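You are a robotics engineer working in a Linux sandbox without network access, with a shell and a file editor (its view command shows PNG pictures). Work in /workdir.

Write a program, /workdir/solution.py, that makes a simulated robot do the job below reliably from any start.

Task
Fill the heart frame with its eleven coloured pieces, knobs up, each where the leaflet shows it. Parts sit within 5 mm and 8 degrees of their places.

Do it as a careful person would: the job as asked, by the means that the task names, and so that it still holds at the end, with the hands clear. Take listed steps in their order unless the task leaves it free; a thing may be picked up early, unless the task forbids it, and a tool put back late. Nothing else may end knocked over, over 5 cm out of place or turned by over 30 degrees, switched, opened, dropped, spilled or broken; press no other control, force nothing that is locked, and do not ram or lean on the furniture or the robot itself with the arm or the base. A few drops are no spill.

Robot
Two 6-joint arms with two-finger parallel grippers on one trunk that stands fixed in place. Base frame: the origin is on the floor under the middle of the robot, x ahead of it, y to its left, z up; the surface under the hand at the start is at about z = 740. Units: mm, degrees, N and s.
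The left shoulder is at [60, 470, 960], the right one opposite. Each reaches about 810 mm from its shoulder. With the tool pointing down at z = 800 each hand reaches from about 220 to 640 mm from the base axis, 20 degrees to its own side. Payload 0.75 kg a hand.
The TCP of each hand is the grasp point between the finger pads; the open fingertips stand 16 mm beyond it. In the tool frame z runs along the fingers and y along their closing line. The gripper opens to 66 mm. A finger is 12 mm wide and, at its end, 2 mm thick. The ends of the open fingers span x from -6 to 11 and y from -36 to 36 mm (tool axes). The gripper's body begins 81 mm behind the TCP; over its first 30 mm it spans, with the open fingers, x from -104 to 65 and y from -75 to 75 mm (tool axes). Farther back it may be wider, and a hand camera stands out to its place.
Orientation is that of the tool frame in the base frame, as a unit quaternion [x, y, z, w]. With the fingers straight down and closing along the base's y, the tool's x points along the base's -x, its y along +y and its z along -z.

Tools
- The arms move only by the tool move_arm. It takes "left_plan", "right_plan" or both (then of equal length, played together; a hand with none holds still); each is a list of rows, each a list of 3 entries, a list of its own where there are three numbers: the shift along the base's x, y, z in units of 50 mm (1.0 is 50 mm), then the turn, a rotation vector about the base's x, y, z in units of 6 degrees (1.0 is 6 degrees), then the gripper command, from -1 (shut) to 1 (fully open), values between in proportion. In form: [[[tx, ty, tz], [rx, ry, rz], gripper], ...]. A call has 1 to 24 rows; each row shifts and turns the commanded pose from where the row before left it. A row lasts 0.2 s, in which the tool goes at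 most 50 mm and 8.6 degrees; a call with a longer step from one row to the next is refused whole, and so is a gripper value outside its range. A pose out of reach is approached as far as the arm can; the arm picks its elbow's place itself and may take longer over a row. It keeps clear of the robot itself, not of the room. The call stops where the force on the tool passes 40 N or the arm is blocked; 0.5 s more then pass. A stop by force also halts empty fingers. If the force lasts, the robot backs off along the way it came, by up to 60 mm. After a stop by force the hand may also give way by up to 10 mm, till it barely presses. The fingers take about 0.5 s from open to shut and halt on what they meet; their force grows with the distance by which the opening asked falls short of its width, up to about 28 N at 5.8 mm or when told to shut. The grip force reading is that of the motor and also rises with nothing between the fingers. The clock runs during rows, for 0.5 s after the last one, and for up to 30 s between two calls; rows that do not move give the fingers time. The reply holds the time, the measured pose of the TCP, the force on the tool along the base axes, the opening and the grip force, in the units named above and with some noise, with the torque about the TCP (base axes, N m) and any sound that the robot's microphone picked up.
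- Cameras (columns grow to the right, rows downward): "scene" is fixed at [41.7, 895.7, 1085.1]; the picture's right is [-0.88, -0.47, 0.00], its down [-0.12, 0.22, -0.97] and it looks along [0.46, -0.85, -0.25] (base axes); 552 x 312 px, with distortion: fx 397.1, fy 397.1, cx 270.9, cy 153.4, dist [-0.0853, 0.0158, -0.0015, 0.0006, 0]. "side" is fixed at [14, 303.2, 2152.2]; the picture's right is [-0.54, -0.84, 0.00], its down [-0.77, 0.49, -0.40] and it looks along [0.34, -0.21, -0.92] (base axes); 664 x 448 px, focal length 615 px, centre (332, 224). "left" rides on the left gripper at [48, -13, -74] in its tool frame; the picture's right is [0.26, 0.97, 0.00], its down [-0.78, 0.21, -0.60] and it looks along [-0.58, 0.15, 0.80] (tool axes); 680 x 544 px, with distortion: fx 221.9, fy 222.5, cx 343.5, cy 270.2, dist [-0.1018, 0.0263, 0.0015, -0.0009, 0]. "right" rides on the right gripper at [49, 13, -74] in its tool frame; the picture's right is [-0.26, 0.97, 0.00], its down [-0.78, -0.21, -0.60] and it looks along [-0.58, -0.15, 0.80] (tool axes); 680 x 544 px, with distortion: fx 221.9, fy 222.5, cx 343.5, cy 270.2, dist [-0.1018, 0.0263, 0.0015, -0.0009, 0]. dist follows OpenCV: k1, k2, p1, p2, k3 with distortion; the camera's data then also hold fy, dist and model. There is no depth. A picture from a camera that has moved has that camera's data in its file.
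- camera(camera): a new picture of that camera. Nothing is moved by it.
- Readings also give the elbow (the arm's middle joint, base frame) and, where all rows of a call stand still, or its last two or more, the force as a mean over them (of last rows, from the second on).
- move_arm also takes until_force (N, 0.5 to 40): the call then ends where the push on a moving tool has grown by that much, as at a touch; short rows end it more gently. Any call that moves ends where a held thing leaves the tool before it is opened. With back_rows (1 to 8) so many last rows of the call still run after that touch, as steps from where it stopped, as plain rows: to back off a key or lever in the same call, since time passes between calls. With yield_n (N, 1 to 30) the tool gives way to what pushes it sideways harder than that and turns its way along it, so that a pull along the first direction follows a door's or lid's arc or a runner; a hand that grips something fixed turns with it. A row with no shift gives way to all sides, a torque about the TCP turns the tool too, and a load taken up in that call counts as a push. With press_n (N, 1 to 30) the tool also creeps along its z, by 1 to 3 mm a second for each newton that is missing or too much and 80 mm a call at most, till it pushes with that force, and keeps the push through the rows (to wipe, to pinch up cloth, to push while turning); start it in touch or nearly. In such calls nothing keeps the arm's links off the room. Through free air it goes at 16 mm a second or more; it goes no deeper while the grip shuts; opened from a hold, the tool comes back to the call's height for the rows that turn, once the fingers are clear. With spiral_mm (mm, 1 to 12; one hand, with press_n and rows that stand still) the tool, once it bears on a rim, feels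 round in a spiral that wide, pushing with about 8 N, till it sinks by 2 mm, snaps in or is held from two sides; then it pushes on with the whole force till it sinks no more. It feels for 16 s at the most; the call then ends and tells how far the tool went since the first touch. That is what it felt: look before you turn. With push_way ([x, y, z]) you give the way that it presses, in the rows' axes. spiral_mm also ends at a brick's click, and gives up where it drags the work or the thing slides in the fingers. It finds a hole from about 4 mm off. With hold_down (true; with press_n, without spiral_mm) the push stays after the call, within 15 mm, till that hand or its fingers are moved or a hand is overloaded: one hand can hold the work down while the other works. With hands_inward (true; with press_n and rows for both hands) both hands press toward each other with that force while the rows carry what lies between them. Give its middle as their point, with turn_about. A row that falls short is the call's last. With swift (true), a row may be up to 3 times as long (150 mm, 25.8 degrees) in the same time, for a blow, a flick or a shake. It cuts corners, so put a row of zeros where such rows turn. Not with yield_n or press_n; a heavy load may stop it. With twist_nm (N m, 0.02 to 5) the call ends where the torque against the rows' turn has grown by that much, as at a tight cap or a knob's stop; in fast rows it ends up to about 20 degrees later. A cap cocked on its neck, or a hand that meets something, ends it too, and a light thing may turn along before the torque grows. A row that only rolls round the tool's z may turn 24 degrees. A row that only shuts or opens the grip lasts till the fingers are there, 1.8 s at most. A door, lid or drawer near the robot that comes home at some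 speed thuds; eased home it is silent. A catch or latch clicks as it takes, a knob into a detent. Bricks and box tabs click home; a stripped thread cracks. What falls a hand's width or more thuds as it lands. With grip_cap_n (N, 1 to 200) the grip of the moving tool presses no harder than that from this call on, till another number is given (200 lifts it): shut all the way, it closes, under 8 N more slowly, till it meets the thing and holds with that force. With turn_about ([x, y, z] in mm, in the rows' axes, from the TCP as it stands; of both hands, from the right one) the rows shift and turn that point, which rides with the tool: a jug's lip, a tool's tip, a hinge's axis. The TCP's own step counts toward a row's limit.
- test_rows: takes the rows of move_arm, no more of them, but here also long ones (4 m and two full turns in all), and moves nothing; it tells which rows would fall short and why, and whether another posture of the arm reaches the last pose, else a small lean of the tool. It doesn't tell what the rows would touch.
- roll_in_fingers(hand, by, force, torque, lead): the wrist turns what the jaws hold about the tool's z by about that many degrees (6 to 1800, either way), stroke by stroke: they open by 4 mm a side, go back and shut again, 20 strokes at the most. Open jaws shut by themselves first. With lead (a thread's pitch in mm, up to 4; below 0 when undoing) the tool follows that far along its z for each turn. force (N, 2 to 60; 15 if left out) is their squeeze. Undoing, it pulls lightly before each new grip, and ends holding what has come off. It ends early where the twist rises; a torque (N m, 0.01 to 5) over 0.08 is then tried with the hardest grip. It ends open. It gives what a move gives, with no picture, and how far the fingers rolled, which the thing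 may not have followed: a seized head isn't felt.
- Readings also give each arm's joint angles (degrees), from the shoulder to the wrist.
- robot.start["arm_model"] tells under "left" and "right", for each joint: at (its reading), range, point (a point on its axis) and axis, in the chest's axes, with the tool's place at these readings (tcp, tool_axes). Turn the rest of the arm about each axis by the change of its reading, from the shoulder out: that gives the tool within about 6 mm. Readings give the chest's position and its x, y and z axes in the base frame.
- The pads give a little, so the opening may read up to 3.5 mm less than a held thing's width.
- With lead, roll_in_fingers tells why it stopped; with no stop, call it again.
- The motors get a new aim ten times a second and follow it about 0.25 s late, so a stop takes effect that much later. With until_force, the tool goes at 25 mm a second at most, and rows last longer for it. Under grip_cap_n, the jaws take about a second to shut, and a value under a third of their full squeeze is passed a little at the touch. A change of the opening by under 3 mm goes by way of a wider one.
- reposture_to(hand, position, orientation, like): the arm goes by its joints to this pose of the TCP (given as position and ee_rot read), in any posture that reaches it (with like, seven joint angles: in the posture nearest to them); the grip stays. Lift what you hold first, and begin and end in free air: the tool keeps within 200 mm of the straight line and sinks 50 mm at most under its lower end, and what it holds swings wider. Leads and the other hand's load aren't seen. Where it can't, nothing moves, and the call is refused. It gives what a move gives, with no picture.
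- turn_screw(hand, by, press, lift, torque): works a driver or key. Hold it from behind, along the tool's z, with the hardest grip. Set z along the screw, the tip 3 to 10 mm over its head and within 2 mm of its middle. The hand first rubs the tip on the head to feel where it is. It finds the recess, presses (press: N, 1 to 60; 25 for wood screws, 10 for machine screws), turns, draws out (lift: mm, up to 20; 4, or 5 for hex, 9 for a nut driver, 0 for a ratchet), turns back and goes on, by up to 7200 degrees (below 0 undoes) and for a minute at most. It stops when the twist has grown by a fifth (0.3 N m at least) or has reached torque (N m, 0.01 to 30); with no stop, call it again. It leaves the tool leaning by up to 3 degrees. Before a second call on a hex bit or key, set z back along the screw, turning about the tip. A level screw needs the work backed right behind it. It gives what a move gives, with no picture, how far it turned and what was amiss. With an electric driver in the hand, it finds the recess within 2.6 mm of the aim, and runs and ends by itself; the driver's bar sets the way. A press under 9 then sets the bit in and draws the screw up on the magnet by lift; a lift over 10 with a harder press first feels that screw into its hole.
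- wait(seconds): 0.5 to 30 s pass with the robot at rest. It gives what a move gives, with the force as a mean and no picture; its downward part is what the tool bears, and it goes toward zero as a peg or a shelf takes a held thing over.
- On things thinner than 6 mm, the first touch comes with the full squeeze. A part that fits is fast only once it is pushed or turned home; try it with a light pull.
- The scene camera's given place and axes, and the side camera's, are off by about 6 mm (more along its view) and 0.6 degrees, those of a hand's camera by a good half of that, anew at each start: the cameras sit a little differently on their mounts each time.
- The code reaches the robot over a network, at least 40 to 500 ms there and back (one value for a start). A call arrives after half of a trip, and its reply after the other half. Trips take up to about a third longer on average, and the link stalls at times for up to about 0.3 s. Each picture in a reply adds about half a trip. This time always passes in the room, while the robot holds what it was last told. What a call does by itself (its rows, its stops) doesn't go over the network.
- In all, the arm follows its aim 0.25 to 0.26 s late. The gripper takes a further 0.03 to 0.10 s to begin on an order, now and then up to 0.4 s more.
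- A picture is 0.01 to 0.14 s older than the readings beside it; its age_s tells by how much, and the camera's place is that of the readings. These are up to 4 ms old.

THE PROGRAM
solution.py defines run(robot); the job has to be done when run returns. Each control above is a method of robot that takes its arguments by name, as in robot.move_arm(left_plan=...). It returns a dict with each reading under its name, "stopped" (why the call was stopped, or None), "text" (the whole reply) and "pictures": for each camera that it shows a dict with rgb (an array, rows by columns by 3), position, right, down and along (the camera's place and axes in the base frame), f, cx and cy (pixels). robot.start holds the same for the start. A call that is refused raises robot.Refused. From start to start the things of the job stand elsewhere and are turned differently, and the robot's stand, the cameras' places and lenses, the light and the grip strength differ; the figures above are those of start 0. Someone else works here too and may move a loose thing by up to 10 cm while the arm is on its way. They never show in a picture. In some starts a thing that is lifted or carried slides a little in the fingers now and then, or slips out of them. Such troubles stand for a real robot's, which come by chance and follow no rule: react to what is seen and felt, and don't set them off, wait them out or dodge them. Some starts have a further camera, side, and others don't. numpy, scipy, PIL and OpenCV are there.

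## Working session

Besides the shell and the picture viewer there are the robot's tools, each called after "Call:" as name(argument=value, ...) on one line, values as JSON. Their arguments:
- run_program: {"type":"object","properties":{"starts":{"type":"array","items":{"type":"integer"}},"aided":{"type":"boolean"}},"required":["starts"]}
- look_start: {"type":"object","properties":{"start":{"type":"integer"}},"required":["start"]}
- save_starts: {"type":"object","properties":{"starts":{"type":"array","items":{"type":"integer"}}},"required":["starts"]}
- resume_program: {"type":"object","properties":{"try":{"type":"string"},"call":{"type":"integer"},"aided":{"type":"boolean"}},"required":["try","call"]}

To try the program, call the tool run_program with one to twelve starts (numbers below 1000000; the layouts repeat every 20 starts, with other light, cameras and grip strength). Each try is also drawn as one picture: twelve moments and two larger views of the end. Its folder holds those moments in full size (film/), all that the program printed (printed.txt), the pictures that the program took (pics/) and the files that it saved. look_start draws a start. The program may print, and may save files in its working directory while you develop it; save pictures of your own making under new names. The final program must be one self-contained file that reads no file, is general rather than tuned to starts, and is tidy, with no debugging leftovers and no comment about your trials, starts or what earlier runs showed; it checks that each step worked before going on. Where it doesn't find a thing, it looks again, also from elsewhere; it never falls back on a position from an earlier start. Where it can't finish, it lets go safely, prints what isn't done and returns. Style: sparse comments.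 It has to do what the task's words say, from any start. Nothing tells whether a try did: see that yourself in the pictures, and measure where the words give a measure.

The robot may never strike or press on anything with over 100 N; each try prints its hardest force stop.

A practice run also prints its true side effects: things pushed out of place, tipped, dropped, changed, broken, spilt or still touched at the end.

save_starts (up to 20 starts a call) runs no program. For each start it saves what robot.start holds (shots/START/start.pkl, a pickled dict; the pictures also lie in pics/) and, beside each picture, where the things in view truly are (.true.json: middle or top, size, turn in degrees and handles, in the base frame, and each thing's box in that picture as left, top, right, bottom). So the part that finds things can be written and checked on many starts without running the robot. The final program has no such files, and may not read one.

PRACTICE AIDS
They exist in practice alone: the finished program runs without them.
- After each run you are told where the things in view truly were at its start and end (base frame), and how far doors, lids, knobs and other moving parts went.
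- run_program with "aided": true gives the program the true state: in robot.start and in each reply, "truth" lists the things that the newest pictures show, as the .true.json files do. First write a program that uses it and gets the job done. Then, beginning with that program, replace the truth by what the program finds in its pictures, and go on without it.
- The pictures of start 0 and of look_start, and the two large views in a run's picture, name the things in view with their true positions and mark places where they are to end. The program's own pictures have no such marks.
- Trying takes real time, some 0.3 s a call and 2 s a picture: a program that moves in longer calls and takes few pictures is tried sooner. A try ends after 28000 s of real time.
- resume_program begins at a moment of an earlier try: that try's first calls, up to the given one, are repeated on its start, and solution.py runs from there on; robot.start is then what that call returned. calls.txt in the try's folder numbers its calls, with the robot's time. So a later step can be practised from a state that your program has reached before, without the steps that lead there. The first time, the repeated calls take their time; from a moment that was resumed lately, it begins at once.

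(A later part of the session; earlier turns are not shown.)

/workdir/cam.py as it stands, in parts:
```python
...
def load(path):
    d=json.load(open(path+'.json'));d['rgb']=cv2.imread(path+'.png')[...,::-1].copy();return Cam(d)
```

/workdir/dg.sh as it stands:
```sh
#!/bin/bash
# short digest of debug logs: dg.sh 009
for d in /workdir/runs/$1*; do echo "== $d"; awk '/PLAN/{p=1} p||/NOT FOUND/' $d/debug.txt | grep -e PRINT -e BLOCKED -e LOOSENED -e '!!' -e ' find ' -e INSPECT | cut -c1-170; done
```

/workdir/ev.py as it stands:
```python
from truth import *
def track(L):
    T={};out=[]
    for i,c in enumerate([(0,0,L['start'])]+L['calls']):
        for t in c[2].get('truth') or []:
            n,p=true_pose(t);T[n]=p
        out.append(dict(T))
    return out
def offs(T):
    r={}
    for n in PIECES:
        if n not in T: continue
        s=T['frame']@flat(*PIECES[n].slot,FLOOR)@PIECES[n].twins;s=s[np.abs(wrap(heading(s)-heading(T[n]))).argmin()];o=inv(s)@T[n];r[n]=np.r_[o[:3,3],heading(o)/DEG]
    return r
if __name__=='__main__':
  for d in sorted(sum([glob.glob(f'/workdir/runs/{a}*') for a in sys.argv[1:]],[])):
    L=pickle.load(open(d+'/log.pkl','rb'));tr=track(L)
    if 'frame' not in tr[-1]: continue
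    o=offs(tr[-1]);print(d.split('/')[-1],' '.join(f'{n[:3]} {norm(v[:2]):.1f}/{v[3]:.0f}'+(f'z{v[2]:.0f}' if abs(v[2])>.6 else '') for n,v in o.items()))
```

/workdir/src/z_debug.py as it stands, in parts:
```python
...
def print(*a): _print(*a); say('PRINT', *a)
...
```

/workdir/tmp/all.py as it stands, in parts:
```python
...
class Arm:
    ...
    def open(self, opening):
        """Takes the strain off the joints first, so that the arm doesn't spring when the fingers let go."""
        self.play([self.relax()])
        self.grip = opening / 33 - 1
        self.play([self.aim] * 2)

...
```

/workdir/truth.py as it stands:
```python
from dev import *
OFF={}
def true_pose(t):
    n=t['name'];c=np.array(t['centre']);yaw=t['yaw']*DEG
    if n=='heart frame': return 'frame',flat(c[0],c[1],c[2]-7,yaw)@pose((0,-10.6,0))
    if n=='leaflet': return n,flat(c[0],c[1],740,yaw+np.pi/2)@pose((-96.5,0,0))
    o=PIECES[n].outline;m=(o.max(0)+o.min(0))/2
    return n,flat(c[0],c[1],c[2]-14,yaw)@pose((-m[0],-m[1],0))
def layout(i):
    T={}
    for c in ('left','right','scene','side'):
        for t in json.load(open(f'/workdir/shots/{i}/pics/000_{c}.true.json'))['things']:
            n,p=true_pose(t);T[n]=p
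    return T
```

```bash
cd /workdir && python3 ev.py 010; grep -v -e '  align' runs/010_start34/debug.txt | cut -c1-200 | head -150
```

```text
010_start32 red 0.4/-0 gre 1.6/-0 yel 1.3/-1 pur 1.3/-0 blu 1.8/-0 whi 0.8/-0 bro 0.6/-1 ora 2.4/-1 bla 0.8/-0 tea 1.8/-1 pin 1.5/-1
010_start33 red 1.0/-0 gre 0.9/-1 yel 1.7/-1 pur 1.2/-1 blu 1.4/-1 whi 0.6/-2 bro 0.4/-1 ora 2.2/-1 bla 0.9/0 tea 2.0/-1 pin 2.1/0
010_start34 red 0.6/0 gre 0.6/-0 yel 1.2/-0 pur 1.5/-0 blu 2.2/-0 whi 0.8/-0 bro 1.4/-0 ora 1.3/-0 bla 2.1/-0 tea 0.9/-1 pin 1.8/1
010_start35 red 1.6/0 gre 0.6/-1 yel 2.4/-0 pur 1.6/-1 blu 2.9/0 whi 2.7/-0 bro 1.1/-0 ora 3.1/-0 bla 2.0/-0 tea 2.2/-0 pin 0.7/-0
010_start36 red 0.4/0 gre 0.5/0 yel 0.9/0 pur 1.1/-1 blu 1.3/0 whi 0.8/1 bro 0.9/0 ora 1.7/0 bla 1.5/0 tea 1.8/0 pin 0.6/0
010_start37 red 1.4/-0 gre 1.4/-0 yel 1.4/-0 pur 1.3/-0 blu 2.0/-0 whi 2.8/-0 bro 0.7/-1 ora 1.0/-1 bla 1.1/-0 tea 2.9/-3 pin 0.5/-1
010_start38 red 0.7/0 gre 1.9/-1 yel 0.9/0 pur 1.1/-1 blu 0.4/0 whi 0.6/0 bro 0.7/-1 ora 1.2/0 bla 0.5/0 tea 0.2/1 pin 0.5/1
010_start39 red 1.4/0 gre 0.5/-1 yel 0.6/0 pur 1.3/-1 blu 1.5/0 whi 2.8/-1 bro 0.5/-3 ora 0.1/-1 bla 2.9/-3 tea 0.7/0 pin 0.4/-1
[18 32s] find red square 18 [ 517.6 -499.3  740.3   36.8    0.1]
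[18 32s] find green triangle 18 [ 501.9  119.5  740.  -100.9    0. ]
[18 32s] find yellow triangle 18 [276.8 135.  740.   12.2   0. ]
[18 32s] find purple triangle 18 [ 467.7 -371.5  740.    75.8    0. ]
[18 32s] find blue rhomboid 18 [392.  242.5 740.   71.8   0. ]
[18 32s] find brown quadrant 18 [ 272.7 -345.2  740.   -87.1    0. ]
[18 32s] find orange quadrant 18 [ 616.   234.5  740.  -160.7    0. ]
[18 32s] find teal wedge 18 [318.8 360.9 740.   55.4   0. ]
[18 32s] find pink wedge 18 [ 410.9 -269.1  740.  -131.1    0. ]
[18 32s] find frame 18 [311.  -82.9 740.  -87.5   0. ]
[18 32s] find leaflet [ 565.1 -174.1  739.8    1.2    1.1]
[18 32s] find white triangle 18 [ 259.  -501.7  740.   -13.9    0. ]
[18 32s] find black quadrant 18 [291.  233.5 740.  -50.1   0. ]
[18 32s] PLAN red square right lean 0 final from [ 514.2 -502.6  740.5   39.9    0.2]
[20 66s]   see r red86 pur87 pin85 fra77 lea69 yel73 blu84
[22 69s]   see r red85 pur84 fra75 lea64 yel81 blu81
[28 77s]   see r red82 bro87 lea72 | red off [ 223.5 -428.8   42.4   37.2    0.7] held [ 2.  -0.  28.9]
[30 83s]   see r fra90 red90 lea95 | red off [ 1.8 -1.6 43.4  0.9  0.5] held [ 2.1  0.  28.9]
[32 85s]   see r fra87 red91 lea95 | red off [ 3.6 -0.2 16.5 -0.1  0.4] held [ 2.2  0.  28.8]
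[34 89s]   lower 1 OK [ 0.1  0.4 -2.1  0.4  0.3] [-1.2, -2.9, -0.1]
[38 94s]   lower 3 OK [2.5 1.5 1.3 0.1 0.6] [-0.6, -3.3, 10.4]
[43 100s]   see r fra88 red92 yel87 lea95 gre88 bla92 blu90 ora87
[43 100s] DONE red square [2.  3.2 0.1 0.1 0. ]
[43 100s] PLAN green triangle left lean -10 final from [ 505.5  111.9  740.  -101.2    0. ]
[47 113s] norival green triangle 47 NOT FOUND
[47 113s]   see l gre68 fra77 yel88 lea90 red91
[49 115s]   see l gre75 fra68 lea91 red92
[57 126s]   see l gre90 fra87 blu89 lea91 pur90 | gre off [-149.1  214.2   39.4  -13.9    0.7] held [-1.6  0.  29. ]
[59 130s]   see l fra90 gre89 red90 yel77 pin87 | gre off [ 1.9 -2.2 48.6 -0.2  0.2] held [-1.1  0.  28.5]
[61 132s]   see l fra85 gre93 red93 yel71 pin89 whi89 | gre off [-4.   5.8 15.3  0.4  0.1] held [-0.8  0.1 28.2]
[66 138s]   see l fra84 gre93 red93 pin89 whi85 | gre off [-3.   3.1 12.4  0.1  0.4] held [-0.6  0.1 28. ]
[67 140s]   lower 1 OK [ 1.8  0.4  0.2 -0.3  0.5] [-0.8, 3.6, 1.0]
[69 143s]   lower 1 OK [ 0.8  0.7  0.5 -0.1  0.1] [-1.6, 5.0, 4.7]
[74 149s]   see l fra91 gre85 red!53 yel79 pin87
[74 149s] DONE green triangle [-1.2 -0.4  0.2 -0.2  0. ]
[74 149s] PLAN yellow triangle right lean -25 final from [277.8 133.2 740.   12.3   0. ]
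[79 163s]   see r fra!35 yel82 bla91 blu79 gre89 red!47
[81 165s]   see r fra!45 yel79 bla91 blu69 gre60 red!5
[88 175s]   see r yel87 fra!26 bla91 blu76 gre89 red!47 | yel off [-258.1  -10.5   40.4   99.6    0.5] held [-8.1 -0.1 28.6]
[92 190s]   see r fra91 yel79 gre90 pin82 bro86 bla90 blu90 | yel off [-4.7  4.4 51.8 -0.3  0.6] held [-8.1  0.  28.4]
[94 192s]   see r fra82 yel77 gre92 pin81 | yel off [-0.7  1.9 18.  -0.2  0.1] held [-8.   0.2 28. ]
[99 198s]   see r fra80 yel77 gre92 pin74 | yel off [-2.5  2.3 17.4  0.3  0.5] held [-8.   0.  28.1]
[104 204s]   see r fra81 yel77 gre92 pin73 | yel off [-3.4  2.3 17.2  0.2  0.5] held [-8.1 -0.1 28.3]
[109 209s]   see r fra80 yel79 gre92 pin72 | yel off [-3.2  2.2 17.   0.3  0.6] held [-8.1 -0.2 28.4]
[116 220s]   lower 3 BLOCKED [-3.1  2.7 15.6  0.4  1.1] [0.8, -0.3, 0.3]
[119 224s]   see r fra84 yel78 gre92 pin69 | yel off [ 1.2  4.8 23.8 -0.4  0.1] held [-7.9  0.  27.7]
[124 230s]   see r fra81 yel77 gre91 pin76 | yel off [-1.2  3.4 18.4  0.2  0.2] held [-7.9 -0.  27.8]
[129 235s]   see r fra80 yel76 gre92 pin75 | yel off [-2.2  2.9 17.9  0.5  0.5] held [-8.  -0.1 28. ]
[130 237s] PRINT yellow triangle: the right arm fell short
[133 240s] PRINT While recovering: the right arm fell short
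[136 244s] PRINT While recovering: the right arm fell short
[139 247s] PRINT While recovering: the right arm fell short
[141 249s] PRINT While recovering: the right arm fell short
[143 251s] PRINT While recovering: the right arm fell short
[143 251s] PLAN yellow triangle right lean 0 final from [ 301.6 -123.8  764.4  -87.2    0.1]
[146 255s] PRINT yellow triangle: the right arm fell short
[151 262s] PRINT yellow triangle: the right arm fell short
[153 264s] PRINT yellow triangle: the right arm fell short
[155 266s] PRINT yellow triangle: the right arm fell short
[156 267s] PRINT yellow triangle: the right arm fell short
[157 268s] PRINT yellow triangle: the right arm fell short
[158 269s] PRINT yellow triangle: the right arm fell short
[158 269s] PLAN purple triangle right lean 0 final from [ 468.4 -375.8  740.    75.8    0. ]
[159 270s] PRINT purple triangle: the right arm fell short
[159 270s] PLAN purple triangle right lean 0 final from [ 468.4 -375.8  740.    75.8    0. ]
[160 271s] PRINT purple triangle: the right arm fell short
[160 271s] PLAN purple triangle right lean 0 final from [ 468.4 -375.8  740.    75.8    0. ]
[161 272s] PRINT purple triangle: the right arm fell short
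[161 272s] PLAN purple triangle right lean 0 final from [ 468.4 -375.8  740.    75.8    0. ]
[162 273s] PRINT purple triangle: the right arm fell short
[162 273s] PLAN purple triangle right lean 0 final from [ 468.4 -375.8  740.    75.8    0. ]
[163 274s] PRINT purple triangle: the right arm fell short
[163 274s] PLAN purple triangle right lean 0 final from [ 468.4 -375.8  740.    75.8    0. ]
[164 276s] PRINT purple triangle: the right arm fell short
[164 276s] PLAN purple triangle right lean 0 final from [ 468.4 -375.8  740.    75.8    0. ]
[165 276s] PRINT purple triangle: the right arm fell short
[165 276s] PLAN purple triangle right lean 0 final from [ 468.4 -375.8  740.    75.8    0. ]
[166 278s] PRINT purple triangle: the right arm fell short
[166 278s] PLAN blue rhomboid left lean 20 final from [392.8 246.7 740.   71.8   0. ]
[167 279s] PRINT blue rhomboid: the right arm fell short
[167 279s] PLAN blue rhomboid left lean 20 final from [392.8 246.7 740.   71.8   0. ]
[168 280s] PRINT blue rhomboid: the right arm fell short
[168 280s] PLAN blue rhomboid left lean 20 final from [392.8 246.7 740.   71.8   0. ]
[169 281s] PRINT blue rhomboid: the right arm fell short
[169 281s] PLAN blue rhomboid left lean 20 final from [392.8 246.7 740.   71.8   0. ]
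[170 282s] PRINT blue rhomboid: the right arm fell short
[170 282s] PLAN blue rhomboid left lean 20 final from [392.8 246.7 740.   71.8   0. ]
[171 283s] PRINT blue rhomboid: the right arm fell short
[171 283s] PLAN blue rhomboid left lean 20 final from [392.8 246.7 740.   71.8   0. ]
[172 284s] PRINT blue rhomboid: the right arm fell short
[172 284s] PLAN blue rhomboid left lean 20 final from [392.8 246.7 740.   71.8   0. ]
[173 286s] PRINT blue rhomboid: the right arm fell short
[173 286s] PLAN blue rhomboid left lean 20 final from [392.8 246.7 740.   71.8   0. ]
[174 287s] PRINT blue rhomboid: the right arm fell short
[174 287s] PLAN white triangle right lean -10 final from [ 260.2 -509.8  740.   -13.5    0. ]
[175 288s] PRINT white triangle: the right arm fell short
[175 288s] PLAN white triangle right lean -10 final from [ 260.2 -509.8  740.   -13.5    0. ]
[176 289s] PRINT white triangle: the right arm fell short
[176 289s] PLAN white triangle right lean -10 final from [ 260.2 -509.8  740.   -13.5    0. ]
[177 290s] PRINT white triangle: the right arm fell short
[177 290s] PLAN white triangle right lean -10 final from [ 260.2 -509.8  740.   -13.5    0. ]
[178 291s] PRINT white triangle: the right arm fell short
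[178 291s] PLAN white triangle right lean -10 final from [ 260.2 -509.8  740.   -13.5    0. ]
[179 293s] PRINT white triangle: the right arm fell short
[179 293s] PLAN white triangle right lean -10 final from [ 260.2 -509.8  740.   -13.5    0. ]
[180 294s] PRINT white triangle: the right arm fell short
[180 294s] PLAN white triangle right lean -10 final from [ 260.2 -509.8  740.   -13.5    0. ]
[181 295s] PRINT white triangle: the right arm fell short
[181 295s] PLAN white triangle right lean -10 final from [ 260.2 -509.8  740.   -13.5    0. ]
[182 296s] PRINT white triangle: the right arm fell short
[182 296s] PLAN brown quadrant right lean -5 final from [ 271.7 -348.6  740.   -87.1    0. ]
[183 297s] PRINT brown quadrant: the right arm fell short
[183 297s] PLAN brown quadrant right lean -5 final from [ 271.7 -348.6  740.   -87.1    0. ]
[184 298s] PRINT brown quadrant: the right arm fell short
[184 298s] PLAN brown quadrant right lean -5 final from [ 271.7 -348.6  740.   -87.1    0. ]
[185 299s] PRINT brown quadrant: the right arm fell short
[185 299s] PLAN brown quadrant right lean -5 final from [ 271.7 -348.6  740.   -87.1    0. ]
[186 300s] PRINT brown quadrant: the right arm fell short
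[186 300s] PLAN brown quadrant right lean -5 final from [ 271.7 -348.6  740.   -87.1    0. ]
[187 302s] PRINT brown quadrant: the right arm fell short
[187 302s] PLAN brown quadrant right lean -5 final from [ 271.7 -348.6  740.   -87.1    0. ]
[188 303s] PRINT brown quadrant: the right arm fell short
[188 303s] PLAN brown quadrant right lean -5 final from [ 271.7 -348.6  740.   -87.1    0. ]
[189 304s] PRINT brown quadrant: the right arm fell short
[189 304s] PLAN brown quadrant right lean -5 final from [ 271.7 -348.6  740.   -87.1    0. ]
[190 305s] PRINT brown quadrant: the right arm fell short
[190 305s] PLAN orange quadrant left lean -15 stage [ 250.   75.  740. -160.    0.] from [ 615.2  231.8  740.  -161.7    0. ]
[191 307s] PRINT orange quadrant: the right arm fell short
[191 307s] PLAN orange quadrant left lean -15 stage [ 250.   75.  740. -160.    0.] from [ 615.2  231.8  740.  -161.7    0. ]
[192 310s] PRINT orange quadrant: the right arm fell short
[192 310s] PLAN orange quadrant left lean -15 stage [ 250.   75.  740. -160.    0.] from [ 615.2  231.8  740.  -161.7    0. ]
[193 312s] PRINT orange quadrant: the right arm fell short
[193 312s] PLAN orange quadrant left lean -15 stage [ 250.   75.  740. -160.    0.] from [ 615.2  231.8  740.  -161.7    0. ]
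[194 314s] PRINT orange quadrant: the right arm fell short
[194 314s] PLAN orange quadrant left lean -15 stage [ 250.   75.  740. -160.    0.] from [ 615.2  231.8  740.  -161.7    0. ]
[195 316s] PRINT orange quadrant: the right arm fell short
[195 316s] PLAN orange quadrant left lean -15 stage [ 250.   75.  740. -160.    0.] from [ 615.2  231.8  740.  -161.7    0. ]
[196 319s] PRINT orange quadrant: the right arm fell short
[196 319s] PLAN orange quadrant left lean -15 stage [ 250.   75.  740. -160.    0.] from [ 615.2  231.8  740.  -161.7    0. ]
[197 321s] PRINT orange quadrant: the right arm fell short
[197 321s] PLAN orange quadrant left lean -15 stage [ 250.   75.  740. -160.    0.] from [ 615.2  231.8  740.  -161.7    0. ]
[198 323s] PRINT orange quadrant: the right arm fell short
[198 323s] PLAN black quadrant left lean -15 final from [289.3 233.9 740.  -50.3   0. ]
[199 324s] PRINT black quadrant: the right arm fell short
[199 324s] PLAN black quadrant left lean -15 final from [289.3 233.9 740.  -50.3   0. ]
[200 325s] PRINT black quadrant: the right arm fell short
[200 325s] PLAN black quadrant left lean -15 final from [289.3 233.9 740.  -50.3   0. ]
[201 326s] PRINT black quadrant: the right arm fell short
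[201 326s] PLAN black quadrant left lean -15 final from [289.3 233.9 740.  -50.3   0. ]
[202 328s] PRINT black quadrant: the right arm fell short
```

```bash
cd /workdir && for s in 32 33 35 36 37 38 39; do ./dg.sh 010_start$s; done; cat raw.py tl.py
```

```text
== /workdir/runs/010_start32
[251 426s] PRINT brown quadrant: it slipped out
[252 427s] PRINT    !! 252 stopped in row 1 (right hand): the held thing left the tool; the commanded pose is now the measured one
[252 427s] PRINT While recovering: the right arm was stopped: stopped in row 1 (right hand): the held thing left the tool; the commanded pose is now the measured one
[257 436s] find brown quadrant 257 [ 342.3 -344.9  740.   -20.     0. ]
[439 732s] INSPECT red 1.1 gre 1.7 yel 1.0 pur 0.8 blu 1.5 whi 0.9 bro 0.9 ora 1.9 bla 1.2 tea 1.4 pin 0.9
[440 737s] PRINT All eleven pieces are in place.
== /workdir/runs/010_start33
[391 573s] INSPECT red 1.2 gre 1.3 yel 1.7 pur 1.0 blu 2.4 whi 1.5 bro 0.4 ora 2.1 bla 1.1 tea 2.1 pin 1.4
[392 578s] PRINT All eleven pieces are in place.
== /workdir/runs/010_start35
[167 281s] find blue rhomboid 167 [511.5 419.3 740.  155.8   0. ]
[167 281s] PRINT blue rhomboid: it isn't where it was
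[349 565s]   LOOSENED teal wedge
[389 632s]   LOOSENED pink wedge
[391 637s] INSPECT red 1.1 gre 1.1 yel 1.2 pur 1.5 blu 2.0 whi 2.5 bro 0.9 ora 2.5 bla 1.9 tea 1.6 pin 1.0
[392 642s] PRINT All eleven pieces are in place.
== /workdir/runs/010_start36
[137 242s] find blue rhomboid 137 [415.3 195.3 740.   87.6   0. ]
[137 242s] PRINT blue rhomboid: it isn't where it was
[447 708s] INSPECT red 1.6 gre 1.6 yel 1.3 pur 1.8 blu 2.0 whi 0.9 bro 0.7 ora 1.2 bla 1.0 tea 1.6 pin 1.4
[448 712s] PRINT All eleven pieces are in place.
== /workdir/runs/010_start37
[406 644s] INSPECT red 1.3 gre 1.2 yel 1.4 pur 1.3 blu 2.1 whi 2.3 bro 1.1 ora 1.0 bla 1.5 tea 1.8 pin 1.4
[407 650s] PRINT All eleven pieces are in place.
== /workdir/runs/010_start38
[32 88s]   LOOSENED red square
[283 518s] PRINT black quadrant: it isn't where it was
[285 521s] find black quadrant 285 NOT FOUND
[287 525s] find black quadrant 287 NOT FOUND
[290 534s] find black quadrant 290 NOT FOUND
[307 564s] find black quadrant 307 [301.4 105.5 740.  -89.7   0. ]
[391 697s] INSPECT red 1.0 gre 2.7 yel 1.4 pur 1.2 blu 1.0 whi 1.5 bro 1.0 ora 1.3 bla 0.9 tea 0.5 pin 1.0
[392 702s] PRINT All eleven pieces are in place.
== /workdir/runs/010_start39
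[293 500s]   lower 3 BLOCKED [ 5.1  1.3  5.8 -0.4  1.2] [0.7, -1.0, 9.6]
[319 538s]   LOOSENED teal wedge
[386 655s] INSPECT red 1.5 gre 1.1 yel 0.4 pur 1.7 blu 1.0 whi 3.0 bro 0.7 ora 0.5 bla 2.0 tea 1.0 pin 1.3
[387 660s] PRINT All eleven pieces are in place.
from ev import *
d=sorted(glob.glob(f'/workdir/runs/*_start{sys.argv[1]}'))[-1];L=pickle.load(open(d+'/log.pkl','rb'));a,b=map(int,sys.argv[2:4])
K={h:Kinematics(L['start'],h) for h in HANDS};aim={h:reading(L['start'],h) for h in HANDS};prev={}
np.set_printoptions(precision=2)
for i,(k,kw,r) in enumerate(L['calls'],1):
    if k!='move_arm': continue
    h=list(kw)[0][:-5];a0=aim[h]
    for s,t,g in kw[h+'_plan']:
        A=aim[h].copy();A[:3,3]+=50*np.array(s);A[:3,:3]=pose(turn=np.array(t)*6*DEG)[:3,:3]@A[:3,:3];aim[h]=A
    R=reading(r,h)
    if r['stopped']: aim[h]=R
    if a<=i<=b:
        print(i,h[0],len(kw[h+'_plan']),'cmd',(aim[h]-a0)[:3,3].round(1),'got',(R-prev[h])[:3,3].round(1),'dq cmd',(K[h].joints(aim[h])-K[h].joints(a0))/DEG,'got',(K[h].joints(R)-K[h].joints(prev[h]))/DEG,'F',r[h+'_contact_force'], r[h+'_joint angles'] if i==a else '')
    prev[h]=R
from ev import *
import re
# tl.py start a b : debug lines with the truth beside them
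d=sorted(glob.glob(f'/workdir/runs/*_start{sys.argv[1]}'))[-1];L=pickle.load(open(d+'/log.pkl','rb'));tr=track(L);a,b=map(int,sys.argv[2:4]);cur=None
np.set_printoptions(precision=1)
for l in open(d+'/debug.txt'):
    m=re.match(r'\[(\d+) ',l)
    if not m: continue
    n=int(m[1])
    if 'PLAN' in l: cur=' '.join(l.split()[3:5])
    if a<=n<=b:
        l=l.rstrip()
        if ' see ' in l:
            t=[t for t in L['calls'][n-1][2]['truth'] if t['name']==cur]
            head,_,tail=l.partition('|');l=' '.join(w for w in head.split() if w[:3] in (cur[:3],'fra','see') or w[0]=='[' or '!' in w or len(w)==1)+' |'+tail
            if t: l+=f"  TRUE {offs(tr[n])[cur]} tilt {t[0]['tilt']}"
        print(re.sub(r' +',' ',l))
```

```bash
cd /workdir && python3 - <<'E'
import pickle, numpy as np
L=pickle.load(open('runs/010_start34/log.pkl','rb'))
for i,(k,kw,r) in enumerate(L['calls'],1):
    if 88<=i<=146 and k=='move_arm':
        print(i,list(kw)[0][0],len(list(kw.values())[0]),r['right_position'],r['right_joint angles'],r['right_elbow'],r['right_contact_force'],r['right_width'])
print(L['start']['arm_model']['right']['range'])
E
sed -n 88,146p runs/010_start34/calls.txt | cut -c1-150 | head -5; ls runs/010_start34
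```

```text
89 r 24 [291.2, -8.5, 819.8] [56.3, 50.5, 0.0, 59.0, 18.6, 83.1, 53.9] [207.8, -248.0, 1104.0] [-3.0, -5.6, 0.2] 10.8
90 r 24 [293.7, -85.7, 823.0] [68.1, 34.7, 0.0, 88.8, -23.7, 66.5, -45.5] [146.5, -263.5, 1172.7] [2.3, 4.7, -2.4] 10.8
91 r 10 [293.1, -109.7, 827.5] [66.6, 20.6, 0.0, 114.5, -38.0, 35.4, -81.9] [123.2, -323.8, 1221.2] [1.1, 2.6, -1.6] 10.8
93 r 6 [289.9, -114.0, 793.2] [66.7, 24.9, 0.0, 116.1, -42.9, 31.1, -76.1] [132.4, -303.8, 1205.6] [0.9, 1.0, 1.3] 10.8
95 r 2 [289.6, -114.1, 792.4] [66.7, 25.0, 0.0, 116.2, -42.8, 31.0, -76.4] [129.4, -304.1, 1205.4] [0.0, -1.5, 0.1] 10.8
96 r 2 [289.6, -112.4, 793.3] [66.7, 25.0, 0.0, 115.9, -42.2, 31.0, -76.9] [129.4, -304.1, 1205.4] [-0.4, -3.2, 1.1] 10.8
97 r 2 [289.7, -112.8, 792.5] [66.7, 25.0, 0.0, 116.0, -42.8, 30.8, -76.3] [129.4, -304.1, 1205.4] [0.2, 0.1, 0.7] 10.8
98 r 2 [290.1, -112.6, 792.7] [66.7, 25.1, 0.0, 116.0, -43.1, 30.7, -76.1] [129.4, -304.1, 1205.4] [-1.2, -1.1, 2.8] 10.8
100 r 2 [290.2, -114.3, 792.3] [66.7, 25.1, 0.0, 116.0, -42.8, 31.3, -75.9] [129.4, -304.1, 1205.4] [-1.4, -2.4, 1.3] 10.8
101 r 2 [289.9, -112.9, 792.6] [66.7, 25.1, 0.0, 116.0, -42.9, 30.9, -76.3] [135.0, -304.7, 1204.9] [0.2, -1.4, 1.0] 10.8
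102 r 2 [290.3, -111.6, 793.1] [66.7, 25.2, 0.0, 115.8, -43.0, 30.9, -76.4] [131.1, -304.2, 1206.8] [-1.1, -3.2, 1.7] 10.8
103 r 2 [290.1, -111.6, 792.9] [66.7, 25.2, 0.0, 115.8, -42.9, 30.9, -76.4] [131.1, -304.2, 1206.8] [1.5, 2.3, 1.0] 10.8
105 r 2 [289.7, -112.3, 792.6] [66.8, 25.2, 0.0, 115.8, -42.9, 31.1, -76.3] [131.1, -304.2, 1206.8] [-0.1, 0.4, 2.6] 10.8
106 r 2 [289.7, -112.3, 792.6] [66.8, 25.2, 0.0, 115.8, -42.9, 31.1, -76.2] [131.1, -304.2, 1206.8] [0.7, -1.4, 1.7] 10.8
107 r 2 [289.7, -112.2, 792.5] [66.7, 25.2, 0.0, 115.8, -42.9, 31.0, -76.3] [131.1, -304.2, 1206.8] [0.1, 0.7, 1.5] 10.8
108 r 2 [289.8, -111.7, 792.6] [66.8, 25.2, 0.0, 115.8, -43.1, 30.9, -76.2] [131.1, -304.2, 1206.8] [0.1, 1.5, 1.7] 10.8
110 r 2 [290.0, -113.1, 792.5] [66.8, 25.2, 0.0, 115.8, -43.1, 31.4, -75.8] [132.0, -302.8, 1205.0] [-0.2, -0.5, 3.7] 10.8
111 r 2 [291.0, -111.1, 793.9] [66.8, 25.2, 0.0, 115.6, -43.6, 31.2, -76.0] [132.0, -302.8, 1205.0] [-1.2, -3.0, 2.5] 10.8
112 r 2 [290.9, -112.0, 793.5] [66.8, 25.2, 0.0, 115.7, -43.4, 31.3, -75.8] [133.1, -303.1, 1206.1] [1.0, 0.3, 1.1] 10.8
113 r 2 [290.9, -112.0, 793.4] [66.8, 25.2, 0.0, 115.7, -43.4, 31.3, -75.8] [133.1, -303.1, 1206.1] [0.1, -0.8, 2.4] 10.8
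114 r 5 [291.0, -110.9, 793.2] [66.8, 25.2, 0.0, 115.8, -43.7, 30.8, -75.7] [133.1, -303.1, 1206.1] [0.3, 1.9, 4.4] 10.8
115 r 6 [292.0, -109.7, 794.3] [66.7, 25.2, 0.0, 115.5, -43.5, 30.8, -75.9] [133.1, -303.1, 1206.1] [0.1, -1.0, 0.9] 10.8
116 r 6 [291.9, -110.8, 794.9] [66.7, 24.9, 0.0, 115.9, -44.0, 30.7, -75.4] [131.5, -303.5, 1208.4] [0.8, -0.3, 0.3] 10.8
117 r 5 [297.9, -105.4, 832.9] [66.3, 20.0, 0.0, 114.7, -39.7, 33.8, -81.4] [124.5, -325.9, 1222.8] [0.5, 0.0, -3.1] 10.8
118 r 7 [293.4, -115.1, 799.1] [66.2, 24.2, 0.0, 115.8, -42.1, 31.9, -77.4] [130.2, -308.5, 1211.2] [0.2, -0.1, 1.8] 10.8
120 r 3 [291.7, -115.7, 794.1] [66.5, 24.8, 0.0, 116.2, -43.3, 31.2, -75.9] [132.3, -304.0, 1207.0] [0.2, 1.0, 0.8] 10.8
121 r 2 [291.1, -114.6, 792.9] [66.6, 25.0, 0.0, 116.1, -43.5, 31.3, -75.6] [133.3, -300.7, 1207.4] [-1.2, -2.8, 4.0] 10.8
122 r 2 [291.4, -113.9, 793.6] [66.7, 25.0, 0.0, 116.0, -43.8, 31.3, -75.6] [128.4, -305.1, 1207.7] [1.1, -3.0, 4.0] 10.8
123 r 2 [290.9, -113.6, 793.4] [66.7, 25.1, 0.0, 116.0, -43.6, 31.1, -75.8] [134.5, -306.7, 1205.4] [0.6, -2.0, 2.5] 10.8
125 r 2 [290.8, -114.0, 793.3] [66.7, 25.1, 0.0, 116.0, -43.5, 31.3, -75.7] [134.5, -306.7, 1205.4] [1.1, 1.4, 2.3] 10.8
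126 r 2 [290.7, -114.1, 793.4] [66.8, 25.1, 0.0, 116.0, -43.6, 31.3, -75.7] [132.0, -302.8, 1206.6] [0.5, 1.2, 3.9] 10.8
127 r 2 [290.6, -114.1, 793.4] [66.8, 25.1, 0.0, 116.0, -43.7, 31.3, -75.5] [132.0, -302.8, 1206.6] [0.9, 0.7, 4.6] 10.8
128 r 2 [290.6, -112.8, 793.1] [66.7, 25.0, 0.0, 116.0, -43.6, 30.9, -75.9] [132.0, -302.8, 1206.6] [1.7, 0.1, 2.7] 10.8
130 r 2 [290.7, -112.7, 793.3] [66.8, 25.0, 0.0, 116.1, -44.0, 31.0, -75.6] [132.0, -302.8, 1206.6] [1.5, -1.3, 4.2] 10.8
131 r 2 [290.4, -113.4, 793.3] [66.8, 25.0, 0.0, 116.0, -43.7, 31.2, -75.6] [132.0, -302.8, 1206.6] [-0.5, -3.3, 4.2] 10.8
132 r 4 [290.5, -113.3, 793.4] [66.8, 25.1, 0.0, 116.0, -43.7, 31.2, -75.7] [132.0, -302.8, 1206.6] [-1.1, -2.9, 3.8] 10.8
133 r 6 [290.5, -113.2, 793.4] [66.8, 25.1, 0.0, 116.0, -43.7, 31.2, -75.7] [132.0, -302.8, 1206.6] [0.0, -2.7, 3.2] 10.8
134 r 2 [290.5, -113.1, 793.4] [66.8, 25.1, 0.0, 116.0, -43.7, 31.2, -75.8] [132.0, -302.8, 1206.6] [-0.6, -3.6, 3.5] 10.8
135 r 4 [290.5, -113.0, 793.4] [66.8, 25.1, 0.0, 116.0, -43.7, 31.2, -75.8] [129.8, -303.5, 1204.7] [-0.9, -2.5, 3.5] 10.8
136 r 6 [290.5, -112.9, 793.5] [66.8, 25.1, 0.0, 115.9, -43.7, 31.2, -75.9] [127.6, -304.4, 1205.3] [-1.9, -3.7, 3.4] 10.8
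137 r 2 [290.5, -112.9, 793.5] [66.8, 25.1, 0.0, 115.9, -43.7, 31.3, -75.9] [127.6, -304.4, 1205.3] [0.2, -1.7, 3.3] 10.8
138 r 3 [290.5, -112.7, 793.6] [66.8, 25.1, 0.0, 115.9, -43.7, 31.3, -75.9] [127.6, -304.4, 1205.3] [-1.5, -2.4, 3.6] 10.8
139 r 6 [290.5, -112.7, 793.6] [66.8, 25.1, 0.0, 115.9, -43.7, 31.3, -75.9] [127.6, -304.4, 1205.3] [0.4, -3.4, 3.0] 10.8
140 r 2 [290.5, -112.7, 793.5] [66.9, 25.1, 0.0, 115.9, -43.7, 31.3, -75.9] [127.6, -304.4, 1205.3] [0.4, -3.3, 2.4] 10.8
141 r 8 [290.5, -112.6, 793.5] [66.9, 25.1, 0.0, 115.9, -43.7, 31.3, -76.0] [127.6, -304.4, 1205.3] [-0.2, -2.3, 4.0] 10.8
142 r 2 [290.5, -112.6, 793.5] [66.9, 25.1, 0.0, 115.9, -43.7, 31.3, -76.0] [127.6, -304.4, 1205.3] [-0.2, -1.8, 3.3] 10.8
143 r 8 [290.5, -112.6, 793.5] [66.9, 25.1, 0.0, 115.9, -43.7, 31.3, -76.0] [127.6, -304.4, 1205.3] [0.1, -1.7, 3.1] 10.8
144 r 3 [290.7, -111.8, 793.8] [67.0, 25.1, 0.0, 115.9, -44.2, 31.2, -75.8] [127.6, -304.4, 1205.3] [-0.5, -2.3, 4.7] 65.8
145 r 24 [290.7, -111.8, 793.8] [67.0, 25.1, 0.0, 115.9, -44.2, 31.2, -75.7] [127.6, -304.4, 1205.3] [0.2, -1.7, 5.4] 65.8
146 r 11 [291.0, -113.3, 793.7] [67.0, 25.1, 0.0, 115.9, -44.1, 31.6, -75.4] [127.6, -304.4, 1205.3] [-0.9, -2.8, 5.5] 65.8
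[[-175.0, 175.0], [-104.0, 70.0], [0.0, 0.0], [2.0, 178.0], [-175.0, 175.0], [-105.0, 126.0], [-175.0, 175.0]]
88 175.1 s camera
89 181.3 s move_arm
90 186.9 s move_arm
91 189.7 s move_arm
92 190.0 s camera
calls.txt
debug.txt
film
film.png
log.pkl
pics
printed.txt
solution.py
```

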